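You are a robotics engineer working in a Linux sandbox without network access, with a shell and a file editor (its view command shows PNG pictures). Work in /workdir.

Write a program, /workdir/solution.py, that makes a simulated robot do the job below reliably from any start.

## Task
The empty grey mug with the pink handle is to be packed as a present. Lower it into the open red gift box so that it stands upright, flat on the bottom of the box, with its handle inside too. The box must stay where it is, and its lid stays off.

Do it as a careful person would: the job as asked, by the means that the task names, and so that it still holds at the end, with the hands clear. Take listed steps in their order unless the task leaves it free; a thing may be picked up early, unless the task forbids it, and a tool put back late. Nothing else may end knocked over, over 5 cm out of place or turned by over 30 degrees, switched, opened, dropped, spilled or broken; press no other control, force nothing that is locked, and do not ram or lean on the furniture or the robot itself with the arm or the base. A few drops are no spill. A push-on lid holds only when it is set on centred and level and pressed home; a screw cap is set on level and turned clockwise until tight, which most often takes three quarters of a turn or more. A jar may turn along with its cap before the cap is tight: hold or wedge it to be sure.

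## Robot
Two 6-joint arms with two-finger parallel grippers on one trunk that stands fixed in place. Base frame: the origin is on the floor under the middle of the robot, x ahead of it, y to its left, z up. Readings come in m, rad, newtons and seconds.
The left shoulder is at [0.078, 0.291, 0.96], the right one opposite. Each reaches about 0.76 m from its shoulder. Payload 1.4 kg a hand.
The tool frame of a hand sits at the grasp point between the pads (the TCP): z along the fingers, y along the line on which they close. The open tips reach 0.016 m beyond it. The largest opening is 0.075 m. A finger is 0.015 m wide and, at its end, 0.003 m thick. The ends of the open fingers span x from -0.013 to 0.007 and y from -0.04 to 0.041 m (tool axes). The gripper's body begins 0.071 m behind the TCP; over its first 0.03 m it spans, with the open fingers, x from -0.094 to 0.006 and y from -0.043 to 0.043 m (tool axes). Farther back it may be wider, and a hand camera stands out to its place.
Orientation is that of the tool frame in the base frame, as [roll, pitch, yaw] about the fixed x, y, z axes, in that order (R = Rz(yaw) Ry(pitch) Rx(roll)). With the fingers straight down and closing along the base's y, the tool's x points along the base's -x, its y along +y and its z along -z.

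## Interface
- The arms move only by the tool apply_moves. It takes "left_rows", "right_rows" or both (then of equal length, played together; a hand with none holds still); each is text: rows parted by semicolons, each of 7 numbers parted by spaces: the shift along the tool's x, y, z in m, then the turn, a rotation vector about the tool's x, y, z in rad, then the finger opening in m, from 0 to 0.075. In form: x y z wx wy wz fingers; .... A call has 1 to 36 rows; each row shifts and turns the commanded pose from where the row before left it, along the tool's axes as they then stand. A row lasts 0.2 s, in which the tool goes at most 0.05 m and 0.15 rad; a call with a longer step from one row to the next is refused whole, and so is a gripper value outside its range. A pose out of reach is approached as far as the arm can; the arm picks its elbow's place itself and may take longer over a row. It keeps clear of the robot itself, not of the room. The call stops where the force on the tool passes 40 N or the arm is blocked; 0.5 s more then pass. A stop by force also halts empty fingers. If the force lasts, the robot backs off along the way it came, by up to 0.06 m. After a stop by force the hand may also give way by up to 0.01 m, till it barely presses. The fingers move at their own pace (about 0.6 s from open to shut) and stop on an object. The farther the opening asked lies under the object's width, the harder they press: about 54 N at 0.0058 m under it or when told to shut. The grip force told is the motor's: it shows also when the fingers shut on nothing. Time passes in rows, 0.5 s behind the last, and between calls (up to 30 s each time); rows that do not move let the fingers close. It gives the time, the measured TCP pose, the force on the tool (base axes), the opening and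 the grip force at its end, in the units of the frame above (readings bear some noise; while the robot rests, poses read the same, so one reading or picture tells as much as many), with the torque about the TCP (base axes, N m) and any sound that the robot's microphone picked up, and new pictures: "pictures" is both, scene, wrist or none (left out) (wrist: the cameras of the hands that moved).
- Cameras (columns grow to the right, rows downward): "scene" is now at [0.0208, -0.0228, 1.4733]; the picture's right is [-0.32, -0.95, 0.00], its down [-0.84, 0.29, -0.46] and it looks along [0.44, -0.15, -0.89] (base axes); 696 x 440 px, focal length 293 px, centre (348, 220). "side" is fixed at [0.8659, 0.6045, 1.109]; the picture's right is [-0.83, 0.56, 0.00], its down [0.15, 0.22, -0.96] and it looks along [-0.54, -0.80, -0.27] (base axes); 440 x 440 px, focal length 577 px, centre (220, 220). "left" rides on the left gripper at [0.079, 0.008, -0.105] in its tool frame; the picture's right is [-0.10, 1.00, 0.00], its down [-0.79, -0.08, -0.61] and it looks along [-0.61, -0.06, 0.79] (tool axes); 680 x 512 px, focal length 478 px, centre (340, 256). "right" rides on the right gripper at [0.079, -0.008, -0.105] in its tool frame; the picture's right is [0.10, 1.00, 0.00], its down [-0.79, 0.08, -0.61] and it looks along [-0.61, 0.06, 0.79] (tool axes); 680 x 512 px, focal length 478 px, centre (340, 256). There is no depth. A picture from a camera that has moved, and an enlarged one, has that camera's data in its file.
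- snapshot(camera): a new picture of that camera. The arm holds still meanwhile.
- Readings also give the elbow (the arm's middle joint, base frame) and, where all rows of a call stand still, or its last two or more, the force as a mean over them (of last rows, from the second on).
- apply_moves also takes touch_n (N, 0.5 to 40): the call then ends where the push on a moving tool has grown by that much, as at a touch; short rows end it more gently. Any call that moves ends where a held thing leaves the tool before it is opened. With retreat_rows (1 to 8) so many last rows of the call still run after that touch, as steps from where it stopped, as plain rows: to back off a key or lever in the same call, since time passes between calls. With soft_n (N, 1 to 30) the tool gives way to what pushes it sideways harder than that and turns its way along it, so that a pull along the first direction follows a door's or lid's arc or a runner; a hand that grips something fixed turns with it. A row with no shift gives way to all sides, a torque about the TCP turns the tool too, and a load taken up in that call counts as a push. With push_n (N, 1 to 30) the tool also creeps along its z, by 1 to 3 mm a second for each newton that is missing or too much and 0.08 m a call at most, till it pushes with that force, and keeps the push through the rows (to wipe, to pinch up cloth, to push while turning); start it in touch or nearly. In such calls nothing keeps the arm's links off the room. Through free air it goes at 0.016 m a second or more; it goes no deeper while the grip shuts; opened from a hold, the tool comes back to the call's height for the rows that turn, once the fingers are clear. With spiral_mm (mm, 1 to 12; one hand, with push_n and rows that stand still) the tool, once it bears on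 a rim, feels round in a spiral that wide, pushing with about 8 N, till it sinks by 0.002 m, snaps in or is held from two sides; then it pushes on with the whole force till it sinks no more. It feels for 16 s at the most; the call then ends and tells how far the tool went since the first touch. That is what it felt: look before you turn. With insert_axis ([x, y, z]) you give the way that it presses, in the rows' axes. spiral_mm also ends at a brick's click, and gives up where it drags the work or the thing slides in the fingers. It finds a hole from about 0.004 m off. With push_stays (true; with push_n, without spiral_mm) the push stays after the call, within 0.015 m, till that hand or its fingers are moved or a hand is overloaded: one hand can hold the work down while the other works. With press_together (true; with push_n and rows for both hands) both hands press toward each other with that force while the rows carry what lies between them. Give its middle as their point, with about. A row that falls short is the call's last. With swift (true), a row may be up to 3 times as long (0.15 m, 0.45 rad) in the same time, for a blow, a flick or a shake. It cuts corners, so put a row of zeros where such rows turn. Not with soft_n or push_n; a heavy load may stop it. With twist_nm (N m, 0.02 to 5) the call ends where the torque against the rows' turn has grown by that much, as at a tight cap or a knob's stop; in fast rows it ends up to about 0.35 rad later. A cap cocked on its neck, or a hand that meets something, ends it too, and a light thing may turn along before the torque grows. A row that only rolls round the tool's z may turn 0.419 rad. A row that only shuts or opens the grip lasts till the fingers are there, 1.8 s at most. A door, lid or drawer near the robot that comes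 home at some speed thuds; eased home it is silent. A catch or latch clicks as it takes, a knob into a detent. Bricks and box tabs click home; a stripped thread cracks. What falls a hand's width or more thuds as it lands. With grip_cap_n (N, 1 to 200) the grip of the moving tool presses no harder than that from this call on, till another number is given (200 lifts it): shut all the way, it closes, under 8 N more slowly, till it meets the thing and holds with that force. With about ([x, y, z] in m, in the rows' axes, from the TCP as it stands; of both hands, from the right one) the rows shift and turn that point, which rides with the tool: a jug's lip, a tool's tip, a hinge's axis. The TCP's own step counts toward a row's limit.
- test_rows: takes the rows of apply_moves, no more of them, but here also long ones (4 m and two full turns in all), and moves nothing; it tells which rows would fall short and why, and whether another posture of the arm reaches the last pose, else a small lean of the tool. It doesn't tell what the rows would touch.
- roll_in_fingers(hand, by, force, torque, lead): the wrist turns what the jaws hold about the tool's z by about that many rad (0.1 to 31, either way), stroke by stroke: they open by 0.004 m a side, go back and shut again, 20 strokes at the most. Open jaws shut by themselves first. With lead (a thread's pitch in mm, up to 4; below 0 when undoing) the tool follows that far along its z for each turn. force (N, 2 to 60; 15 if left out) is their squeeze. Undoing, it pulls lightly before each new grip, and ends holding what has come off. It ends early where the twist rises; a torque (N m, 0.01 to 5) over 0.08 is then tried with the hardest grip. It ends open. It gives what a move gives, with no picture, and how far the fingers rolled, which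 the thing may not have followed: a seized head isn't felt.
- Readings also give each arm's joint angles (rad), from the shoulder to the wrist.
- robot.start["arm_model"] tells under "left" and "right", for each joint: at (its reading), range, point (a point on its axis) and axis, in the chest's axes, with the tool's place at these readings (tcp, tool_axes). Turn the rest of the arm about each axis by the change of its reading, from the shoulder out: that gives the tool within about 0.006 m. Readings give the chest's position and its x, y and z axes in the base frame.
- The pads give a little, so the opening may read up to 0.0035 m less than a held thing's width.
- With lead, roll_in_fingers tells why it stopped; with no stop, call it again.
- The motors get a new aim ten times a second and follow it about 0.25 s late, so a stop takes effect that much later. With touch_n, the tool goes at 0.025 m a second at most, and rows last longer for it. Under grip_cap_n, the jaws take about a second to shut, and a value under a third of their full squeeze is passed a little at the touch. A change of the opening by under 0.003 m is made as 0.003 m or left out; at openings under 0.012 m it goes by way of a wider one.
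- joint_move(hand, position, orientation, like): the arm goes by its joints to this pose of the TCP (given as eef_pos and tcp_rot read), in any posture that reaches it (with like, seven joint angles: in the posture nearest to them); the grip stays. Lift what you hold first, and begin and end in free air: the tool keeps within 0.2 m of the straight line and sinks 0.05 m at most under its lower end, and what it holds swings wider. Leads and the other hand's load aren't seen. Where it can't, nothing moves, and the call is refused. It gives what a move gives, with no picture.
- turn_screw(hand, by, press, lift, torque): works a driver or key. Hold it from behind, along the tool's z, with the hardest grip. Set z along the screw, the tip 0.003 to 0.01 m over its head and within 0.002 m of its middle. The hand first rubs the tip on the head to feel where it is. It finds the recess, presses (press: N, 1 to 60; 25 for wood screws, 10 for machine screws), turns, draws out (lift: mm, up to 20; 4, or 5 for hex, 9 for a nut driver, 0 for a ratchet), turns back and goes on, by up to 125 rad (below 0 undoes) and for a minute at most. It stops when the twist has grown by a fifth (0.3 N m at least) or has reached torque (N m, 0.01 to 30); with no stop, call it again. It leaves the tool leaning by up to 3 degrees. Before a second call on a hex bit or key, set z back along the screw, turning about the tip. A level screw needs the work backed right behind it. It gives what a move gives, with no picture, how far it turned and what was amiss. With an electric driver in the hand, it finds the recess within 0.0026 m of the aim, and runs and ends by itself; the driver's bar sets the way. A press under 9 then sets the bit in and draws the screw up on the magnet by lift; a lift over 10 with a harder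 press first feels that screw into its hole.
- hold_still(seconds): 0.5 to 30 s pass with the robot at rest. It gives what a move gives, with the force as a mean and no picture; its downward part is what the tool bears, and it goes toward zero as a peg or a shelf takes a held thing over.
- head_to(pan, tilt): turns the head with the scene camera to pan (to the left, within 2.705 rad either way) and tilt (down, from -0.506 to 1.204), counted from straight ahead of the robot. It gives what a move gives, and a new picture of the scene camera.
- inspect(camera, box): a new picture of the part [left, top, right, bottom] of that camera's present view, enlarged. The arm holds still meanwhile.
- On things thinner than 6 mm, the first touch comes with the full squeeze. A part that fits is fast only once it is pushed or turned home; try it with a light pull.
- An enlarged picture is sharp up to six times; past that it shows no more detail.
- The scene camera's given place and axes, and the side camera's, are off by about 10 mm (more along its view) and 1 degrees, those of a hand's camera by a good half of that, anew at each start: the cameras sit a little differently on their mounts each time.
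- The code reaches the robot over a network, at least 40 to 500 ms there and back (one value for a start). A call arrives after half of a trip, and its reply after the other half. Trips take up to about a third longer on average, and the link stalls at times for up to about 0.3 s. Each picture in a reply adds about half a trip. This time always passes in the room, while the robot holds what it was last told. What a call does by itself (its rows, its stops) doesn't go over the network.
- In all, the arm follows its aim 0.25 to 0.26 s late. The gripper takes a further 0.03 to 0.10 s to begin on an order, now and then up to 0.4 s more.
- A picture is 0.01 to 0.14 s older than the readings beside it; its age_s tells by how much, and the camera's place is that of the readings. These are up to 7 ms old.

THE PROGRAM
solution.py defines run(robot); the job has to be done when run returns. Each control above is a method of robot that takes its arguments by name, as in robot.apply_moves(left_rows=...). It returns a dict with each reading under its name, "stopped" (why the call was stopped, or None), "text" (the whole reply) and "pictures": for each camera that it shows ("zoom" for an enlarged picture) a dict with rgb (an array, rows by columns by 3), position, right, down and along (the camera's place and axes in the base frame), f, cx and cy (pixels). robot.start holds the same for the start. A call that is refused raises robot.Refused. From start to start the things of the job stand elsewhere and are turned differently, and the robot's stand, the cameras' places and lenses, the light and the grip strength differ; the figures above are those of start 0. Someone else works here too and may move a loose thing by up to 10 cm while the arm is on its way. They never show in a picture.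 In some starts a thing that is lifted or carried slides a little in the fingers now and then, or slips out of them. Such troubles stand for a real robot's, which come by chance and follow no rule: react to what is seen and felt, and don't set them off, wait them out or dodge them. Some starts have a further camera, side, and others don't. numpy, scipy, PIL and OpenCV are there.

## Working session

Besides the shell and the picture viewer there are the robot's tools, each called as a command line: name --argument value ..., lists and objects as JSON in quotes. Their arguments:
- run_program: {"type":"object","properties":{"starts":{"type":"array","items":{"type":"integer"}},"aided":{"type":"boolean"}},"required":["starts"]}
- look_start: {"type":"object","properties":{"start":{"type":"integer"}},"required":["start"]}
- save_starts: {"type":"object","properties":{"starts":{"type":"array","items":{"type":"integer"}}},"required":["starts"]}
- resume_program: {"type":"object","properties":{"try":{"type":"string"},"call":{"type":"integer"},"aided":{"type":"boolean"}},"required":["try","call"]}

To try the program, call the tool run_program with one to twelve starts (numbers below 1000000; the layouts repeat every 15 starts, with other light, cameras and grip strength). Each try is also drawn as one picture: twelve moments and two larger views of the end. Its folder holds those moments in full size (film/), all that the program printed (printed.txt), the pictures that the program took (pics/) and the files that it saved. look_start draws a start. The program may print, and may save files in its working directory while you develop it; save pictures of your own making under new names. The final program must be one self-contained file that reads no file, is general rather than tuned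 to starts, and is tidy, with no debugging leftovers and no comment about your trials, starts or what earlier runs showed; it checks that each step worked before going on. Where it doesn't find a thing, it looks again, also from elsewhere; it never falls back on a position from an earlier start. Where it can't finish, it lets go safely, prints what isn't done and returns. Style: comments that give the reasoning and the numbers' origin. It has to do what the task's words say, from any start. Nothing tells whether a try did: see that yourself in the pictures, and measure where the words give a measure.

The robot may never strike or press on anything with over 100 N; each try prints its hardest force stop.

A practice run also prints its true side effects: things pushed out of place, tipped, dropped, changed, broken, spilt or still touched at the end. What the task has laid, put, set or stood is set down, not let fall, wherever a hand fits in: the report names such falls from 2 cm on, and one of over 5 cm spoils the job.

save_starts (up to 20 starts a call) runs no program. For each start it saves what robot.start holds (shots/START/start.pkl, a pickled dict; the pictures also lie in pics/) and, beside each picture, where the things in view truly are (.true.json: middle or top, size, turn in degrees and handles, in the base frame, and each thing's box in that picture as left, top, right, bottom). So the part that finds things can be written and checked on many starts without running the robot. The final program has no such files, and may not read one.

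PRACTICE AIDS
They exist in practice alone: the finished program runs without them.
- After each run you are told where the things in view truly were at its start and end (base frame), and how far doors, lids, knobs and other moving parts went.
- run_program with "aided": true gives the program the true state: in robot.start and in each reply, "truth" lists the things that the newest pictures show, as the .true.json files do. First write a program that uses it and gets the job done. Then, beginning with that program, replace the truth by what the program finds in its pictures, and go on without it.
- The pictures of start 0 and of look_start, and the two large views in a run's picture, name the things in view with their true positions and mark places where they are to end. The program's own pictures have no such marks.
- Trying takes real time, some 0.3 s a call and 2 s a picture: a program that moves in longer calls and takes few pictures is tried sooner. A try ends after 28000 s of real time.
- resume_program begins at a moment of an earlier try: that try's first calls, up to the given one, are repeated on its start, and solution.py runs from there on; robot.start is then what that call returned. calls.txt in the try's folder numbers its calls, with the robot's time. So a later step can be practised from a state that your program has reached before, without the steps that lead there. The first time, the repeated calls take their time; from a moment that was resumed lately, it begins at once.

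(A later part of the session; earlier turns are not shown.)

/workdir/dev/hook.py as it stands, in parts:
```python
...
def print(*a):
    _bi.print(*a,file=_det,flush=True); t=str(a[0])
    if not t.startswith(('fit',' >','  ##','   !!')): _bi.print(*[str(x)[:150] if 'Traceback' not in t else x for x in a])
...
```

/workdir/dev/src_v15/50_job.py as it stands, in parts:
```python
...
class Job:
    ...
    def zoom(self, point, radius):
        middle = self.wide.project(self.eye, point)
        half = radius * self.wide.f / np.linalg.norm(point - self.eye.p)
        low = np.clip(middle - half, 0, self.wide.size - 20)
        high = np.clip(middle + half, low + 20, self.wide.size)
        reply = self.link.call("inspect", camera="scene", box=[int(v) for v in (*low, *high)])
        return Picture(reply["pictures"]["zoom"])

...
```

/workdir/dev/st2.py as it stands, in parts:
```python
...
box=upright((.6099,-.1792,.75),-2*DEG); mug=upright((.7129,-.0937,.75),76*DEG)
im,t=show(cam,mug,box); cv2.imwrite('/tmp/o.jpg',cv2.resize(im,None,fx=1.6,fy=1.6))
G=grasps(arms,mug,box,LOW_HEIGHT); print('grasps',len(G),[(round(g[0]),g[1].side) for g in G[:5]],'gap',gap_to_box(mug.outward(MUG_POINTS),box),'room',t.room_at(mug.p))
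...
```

run_program --starts '[336,337,338,339,340,341,342,343,344,345,346,347]'

```text
start 336: the program ran to its end; ended at 134 s after 106 calls; force stops 0; side effects: none; picture: runs/060_start336/film.png
truly, at the start (base frame, m): mug middle [0.632, 0.111, 0.8], turned -91.0 degrees; gift box middle [0.581, -0.166, 0.798], turned 164.0 degrees; pen pot middle [0.634, -0.35, 0.799], turned -90.0 degrees; box lid middle [0.59, 0.38, 0.776], turned -90.0 degrees
truly, at the end (base frame, m): mug middle [0.579, -0.163, 0.804], turned -172.0 degrees; box lid middle [0.59, 0.38, 0.776], turned -90.0 degrees
truly, parts that move: stapler arm turns from 0 (shut) to 9 (open) degrees: -0 at the start, -0 to -0 on the way, -0 at the end; ink pad lid turns from 0 (shut) to 180 (open) degrees: 180 at the start, 180 to 180 on the way, 180 at the end; kitchen scale tare button slides from 0 (shut) to 2 (open) mm: -0 at the start, -0 to -0 on the way, -0 at the end; punch button slides from 0 (shut) to 6 (open) mm: -0 at the start, -0 to -0 on the way, -0 at the end
Done: the mug stands in the box, handle inside, and the hands are clear.

start 337: the program ran to its end; ended at 117 s after 84 calls; force stops 0; side effects: none; picture: runs/060_start337/film.png
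truly, at the start (base frame, m): mug middle [0.477, 0.16, 0.8], turned 153.0 degrees; gift box middle [0.529, -0.164, 0.798], turned 121.0 degrees; pen pot middle [0.54, -0.319, 0.799], turned -90.0 degrees; box lid middle [0.54, 0.38, 0.776], turned -90.0 degrees
truly, at the end (base frame, m): mug middle [0.529, -0.156, 0.804], turned 146.0 degrees; box lid middle [0.54, 0.38, 0.776], turned -90.0 degrees; pen pot middle [0.54, -0.319, 0.799], turned -90.0 degrees
truly, parts that move: stapler arm turns from 0 (shut) to 9 (open) degrees: -0 at the start, -0 to -0 on the way, -0 at the end; ink pad lid turns from 0 (shut) to 180 (open) degrees: 180 at the start, 180 to 180 on the way, 180 at the end
Starting over: the mug is no longer under the hand.
Done: the mug stands in the box, handle inside, and the hands are clear.

start 338: the program ran to its end; ended at 94 s after 79 calls; force stops 0; side effects: none; picture: runs/060_start338/film.png
truly, at the start (base frame, m): mug middle [0.576, 0.069, 0.8], turned 40.0 degrees; gift box middle [0.53, -0.105, 0.798], turned -144.0 degrees; box lid middle [0.54, 0.33, 0.776], turned -90.0 degrees; pen pot middle [0.54, -0.337, 0.799], turned -90.0 degrees; stapler arm middle [0.755, 0.198, 0.791], turned to -0.0 degrees (shut 0.0, open 9.0); stapler middle [0.755, 0.2, 0.766], turned -90.0 degrees
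truly, at the end (base frame, m): mug middle [0.54, -0.104, 0.804], turned 60.0 degrees; box lid middle [0.54, 0.33, 0.776], turned -90.0 degrees; pen pot middle [0.54, -0.337, 0.799], turned -90.0 degrees
truly, parts that move: stapler arm turns from 0 (shut) to 9 (open) degrees: -0 at the start, -0 to -0 on the way, -0 at the end; ink pad lid turns from 0 (shut) to 180 (open) degrees: 180 at the start, 180 to 180 on the way, 180 at the end; kitchen scale tare button slides from 0 (shut) to 2 (open) mm: -0 at the start, -0 to -0 on the way, -0 at the end
Done: the mug stands in the box, handle inside, and the hands are clear.

start 339: the program ran to its end; ended at 109 s after 80 calls; force stops 0; side effects: none; picture: runs/060_start339/film.png
truly, at the start (base frame, m): mug middle [0.557, 0.02, 0.8], turned -127.0 degrees; gift box middle [0.595, -0.158, 0.798], turned -137.0 degrees; pen pot middle [0.625, -0.4, 0.799], turned -90.0 degrees; box lid middle [0.59, 0.33, 0.776], turned -90.0 degrees
truly, at the end (base frame, m): mug middle [0.591, -0.16, 0.804], turned -113.0 degrees; box lid middle [0.59, 0.33, 0.776], turned -90.0 degrees
truly, parts that move: ink pad lid turns from 0 (shut) to 180 (open) degrees: 180 at the start, 180 to 180 on the way, 180 at the end; stapler arm turns from 0 (shut) to 9 (open) degrees: -0 at the start, -0 to -0 on the way, -0 at the end; kitchen scale tare button slides from 0 (shut) to 2 (open) mm: -0 at the start, -0 to -0 on the way, -0 at the end; punch button slides from 0 (shut) to 6 (open) mm: -0 at the start, -0 to -0 on the way, -0 at the end
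Starting over: the mug is no longer where it was.
Done: the mug stands in the box, handle inside, and the hands are clear.

start 340: the program ran to its end; ended at 229 s after 122 calls; force stops 0; side effects: none; picture: runs/060_start340/film.png
truly, at the start (base frame, m): mug middle [0.677, 0.061, 0.8], turned -70.0 degrees; box lid middle [0.64, 0.38, 0.776], turned -90.0 degrees; gift box middle [0.703, -0.146, 0.798], turned -131.0 degrees; pen pot middle [0.64, -0.478, 0.799], turned -90.0 degrees
truly, at the end (base frame, m): mug middle [0.705, -0.15, 0.804], turned -112.0 degrees; pen pot middle [0.64, -0.478, 0.799], turned -90.0 degrees
truly, parts that move: stapler arm turns from 0 (shut) to 9 (open) degrees: -0 at the start, -0 to -0 on the way, -0 at the end; ink pad lid turns from 0 (shut) to 180 (open) degrees: 180 at the start, 180 to 180 on the way, 180 at the end; kitchen scale tare button slides from 0 (shut) to 2 (open) mm: -0 at the start, -0 to -0 on the way, -0 at the end; punch button slides from 0 (shut) to 6 (open) mm: -0 at the start, -0 to -0 on the way, -0 at the end
Starting over: the mug is no longer under the hand.
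Done: the mug stands in the box, handle inside, and the hands are clear.

start 341: the program ran to its end; ended at 87 s after 70 calls; force stops 0; side effects: none; picture: runs/060_start341/film.png
truly, at the start (base frame, m): mug middle [0.566, 0.118, 0.8], turned -78.0 degrees; box lid middle [0.59, 0.28, 0.776], turned -90.0 degrees; gift box middle [0.6, -0.055, 0.798], turned 69.0 degrees; pen pot middle [0.59, -0.377, 0.799], turned -90.0 degrees
truly, at the end (base frame, m): mug middle [0.603, -0.062, 0.804], turned -86.0 degrees; pen pot middle [0.59, -0.377, 0.799], turned -90.0 degrees
truly, parts that move: stapler arm turns from 0 (shut) to 9 (open) degrees: -0 at the start, -0 to -0 on the way, -0 at the end; ink pad lid turns from 0 (shut) to 180 (open) degrees: 180 at the start, 180 to 180 on the way, 180 at the end
Done: the mug stands in the box, handle inside, and the hands are clear.

start 342: the program ran to its end; ended at 85 s after 70 calls; force stops 0; side effects: none; picture: runs/060_start342/film.png
truly, at the start (base frame, m): mug middle [0.611, 0.026, 0.8], turned 42.0 degrees; gift box middle [0.617, -0.163, 0.798], turned 1.0 degrees; box lid middle [0.64, 0.33, 0.776], turned -90.0 degrees
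truly, at the end (base frame, m): mug middle [0.629, -0.164, 0.804], turned 28.0 degrees
truly, parts that move: ink pad lid turns from 0 (shut) to 180 (open) degrees: 180 at the start, 180 to 180 on the way, 180 at the end; stapler arm turns from 0 (shut) to 9 (open) degrees: -0 at the start, -0 to -0 on the way, -0 at the end
Done: the mug stands in the box, handle inside, and the hands are clear.

start 343: the program ran to its end; ended at 96 s after 68 calls; force stops 0; side effects: none; picture: runs/060_start343/film.png
truly, at the start (base frame, m): mug middle [0.612, 0.029, 0.8], turned -35.0 degrees; gift box middle [0.598, -0.191, 0.798], turned 122.0 degrees; box lid middle [0.64, 0.33, 0.776], turned -90.0 degrees; pen pot middle [0.712, -0.4, 0.799], turned -90.0 degrees
truly, at the end (base frame, m): mug middle [0.606, -0.198, 0.804], turned -34.0 degrees
truly, parts that move: ink pad lid turns from 0 (shut) to 180 (open) degrees: 180 at the start, 180 to 180 on the way, 180 at the end; stapler arm turns from 0 (shut) to 9 (open) degrees: -0 at the start, -0 to -0 on the way, -0 at the end
Done: the mug stands in the box, handle inside, and the hands are clear.

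start 344: the program ran to its end; ended at 179 s after 147 calls; force stops 0; side effects: none; picture: runs/060_start344/film.png
truly, at the start (base frame, m): mug middle [0.686, -0.023, 0.8], turned -64.0 degrees; box lid middle [0.59, 0.33, 0.776], turned -90.0 degrees; gift box middle [0.546, -0.244, 0.798], turned 149.0 degrees
truly, at the end (base frame, m): mug middle [0.545, -0.252, 0.804], turned -98.0 degrees; pen pot middle [0.59, -0.53, 0.799], turned -90.0 degrees; gift box middle [0.546, -0.244, 0.799], turned 149.0 degrees; box lid middle [0.59, 0.33, 0.776], turned -90.0 degrees
truly, parts that move: ink pad lid turns from 0 (shut) to 180 (open) degrees: 180 at the start, 180 to 180 on the way, 180 at the end; stapler arm turns from 0 (shut) to 9 (open) degrees: -0 at the start, -0 to -0 on the way, -0 at the end; kitchen scale tare button slides from 0 (shut) to 2 (open) mm: -0 at the start, -0 to -0 on the way, -0 at the end; punch button slides from 0 (shut) to 6 (open) mm: -0 at the start, -0 to -0 on the way, -0 at the end
Starting over: the mug has slid to the fingertips.
Done: the mug stands in the box, handle inside, and the hands are clear.

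start 345: the program ran to its end; ended at 204 s after 119 calls; force stops 0; side effects: none; picture: runs/060_start345/film.png
truly, at the start (base frame, m): mug middle [0.631, 0.139, 0.8], turned 161.0 degrees; gift box top [0.562, -0.088, 0.754], turned 52.0 degrees; gift box middle [0.562, -0.088, 0.798], turned 52.0 degrees; pen pot middle [0.59, -0.356, 0.799], turned -90.0 degrees; box lid middle [0.59, 0.33, 0.776], turned -90.0 degrees
truly, at the end (base frame, m): mug middle [0.569, -0.085, 0.804], turned 75.0 degrees; pen pot middle [0.59, -0.356, 0.799], turned -90.0 degrees; box lid middle [0.59, 0.33, 0.776], turned -90.0 degrees
truly, parts that move: stapler arm turns from 0 (shut) to 9 (open) degrees: -0 at the start, -0 to -0 on the way, -0 at the end; ink pad lid turns from 0 (shut) to 180 (open) degrees: 180 at the start, 180 to 180 on the way, 180 at the end; kitchen scale tare button slides from 0 (shut) to 2 (open) mm: -0 at the start, -0 to -0 on the way, -0 at the end
Starting over: the left arm was stopped (stopped in row 5 (left hand): the held thing left the tool; the commanded pose is now the measured one).
Starting over: the left arm was stopped (stopped in row 2 (left hand): the held thing left the tool; the commanded pose is now the measured one).
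Done: the mug stands in the box, handle inside, and the hands are clear.

start 346: the program ran to its end; ended at 174 s after 114 calls; force stops 0; side effects: none; picture: runs/060_start346/film.png
truly, at the start (base frame, m): mug middle [0.667, 0.09, 0.8], turned -133.0 degrees; gift box top [0.592, -0.109, 0.754], turned -150.0 degrees; gift box middle [0.592, -0.109, 0.798], turned -150.0 degrees; pen pot middle [0.64, -0.355, 0.799], turned -90.0 degrees; box lid middle [0.64, 0.28, 0.776], turned -90.0 degrees
truly, at the end (base frame, m): mug middle [0.592, -0.106, 0.804], turned 147.0 degrees
truly, parts that move: stapler arm turns from 0 (shut) to 9 (open) degrees: -0 at the start, -0 to -0 on the way, -0 at the end; ink pad lid turns from 0 (shut) to 180 (open) degrees: 180 at the start, 180 to 180 on the way, 180 at the end
Done: the mug stands in the box, handle inside, and the hands are clear.

start 347: the program ran to its end; ended at 92 s after 75 calls; force stops 0; side effects: none; picture: runs/060_start347/film.png
truly, at the start (base frame, m): mug middle [0.475, 0.152, 0.8], turned 72.0 degrees; box lid middle [0.54, 0.33, 0.776], turned -90.0 degrees; gift box middle [0.609, -0.204, 0.798], turned -179.0 degrees
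truly, at the end (base frame, m): mug middle [0.622, -0.206, 0.804], turned 28.0 degrees; pen pot middle [0.54, -0.501, 0.799], turned -90.0 degrees; box lid middle [0.54, 0.33, 0.776], turned -90.0 degrees
truly, parts that move: stapler arm turns from 0 (shut) to 9 (open) degrees: -0 at the start, -0 to -0 on the way, -0 at the end; ink pad lid turns from 0 (shut) to 180 (open) degrees: 180 at the start, 180 to 180 on the way, 180 at the end; kitchen scale tare button slides from 0 (shut) to 2 (open) mm: -0 at the start, -0 to -0 on the way, -0 at the end; punch button slides from 0 (shut) to 6 (open) mm: -0 at the start, -0 to -0 on the way, -0 at the end
Done: the mug stands in the box, handle inside, and the hands are clear.
```

```bash
cd /workdir && python3 - <<'EOF'
import glob,cv2,numpy as np
ims=[]
for d in sorted(glob.glob('runs/059_*')+glob.glob('runs/060_*')):
    i=cv2.imread(sorted(glob.glob(d+'/pics/*zoom.png'))[-1]); h,w=i.shape[:2]
    i=cv2.resize(i[:,(w-h)//2:(w+h)//2],(260,260),interpolation=cv2.INTER_AREA); cv2.putText(i,d[-3:],(4,18),0,0.6,(0,255,255),2); ims.append(i)
cv2.imwrite('/tmp/o.jpg',np.vstack([np.hstack(ims[k:k+6]) for k in range(0,len(ims),6)]))
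EOF
```

```text
(no output)
```

View /tmp/o.jpg

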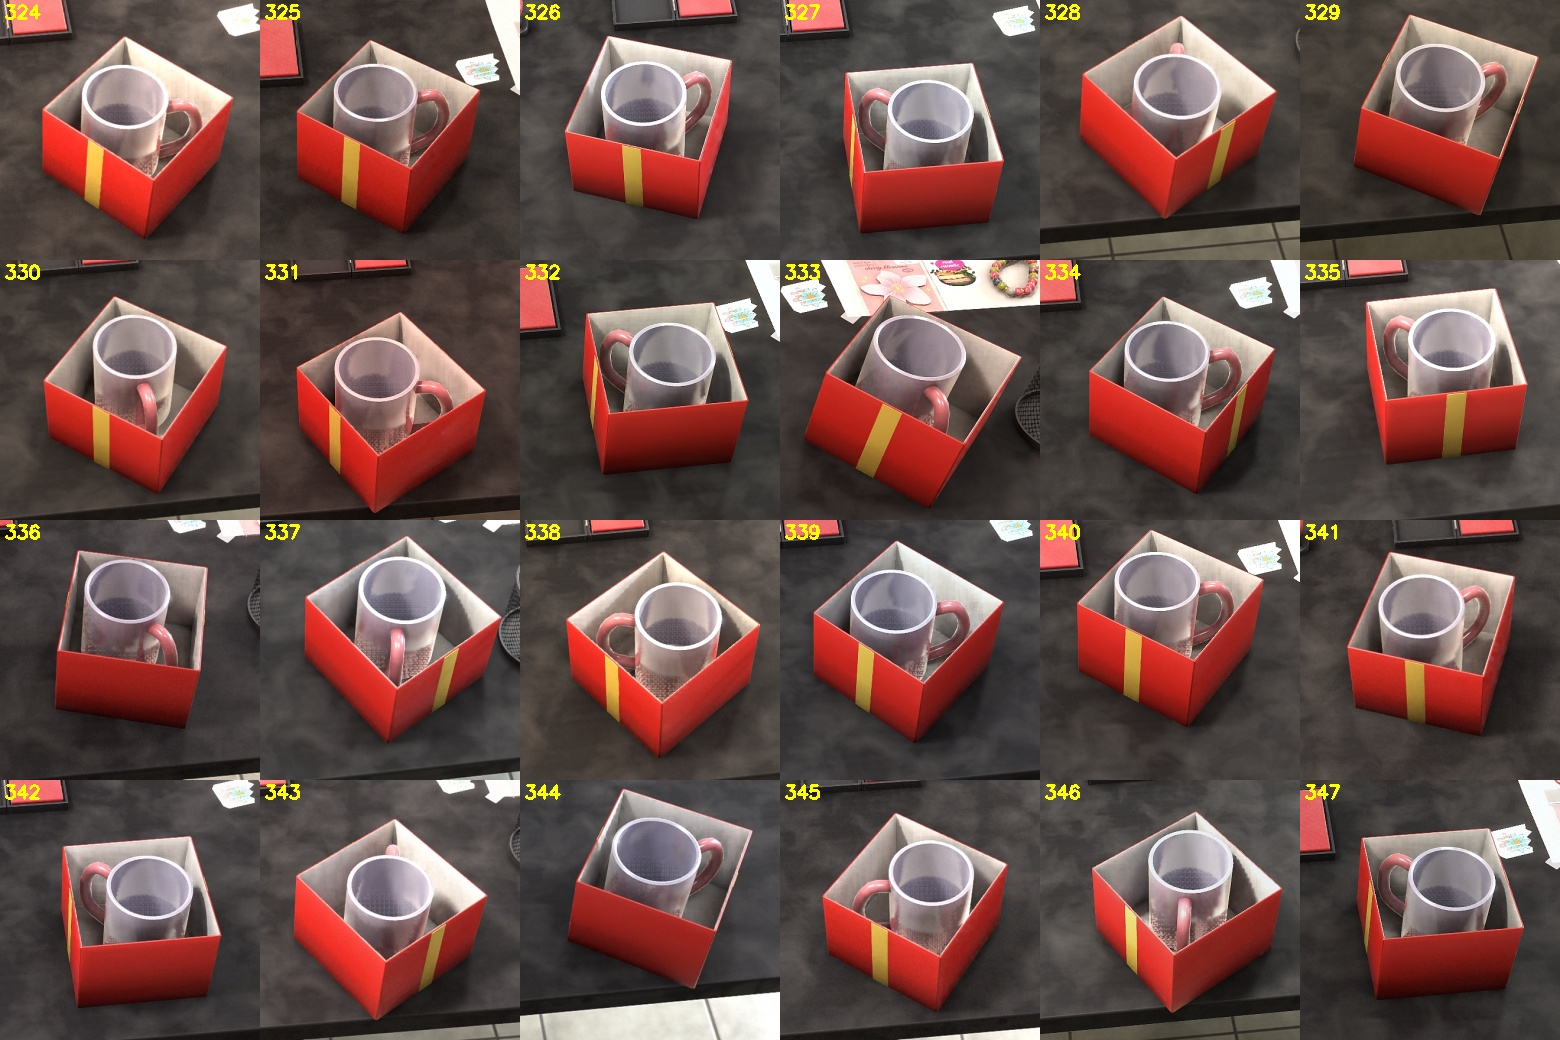

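```bash
cd /workdir && wc -l solution.py && python3 -c "import ast;ast.parse(open('solution.py').read());print('parses')" && grep -n "^def run" solution.py && grep -nE "open\(|truth|pickle|\.json" solution.py | head
```

```text
1788 solution.py
parses
1767:def run(robot):
```

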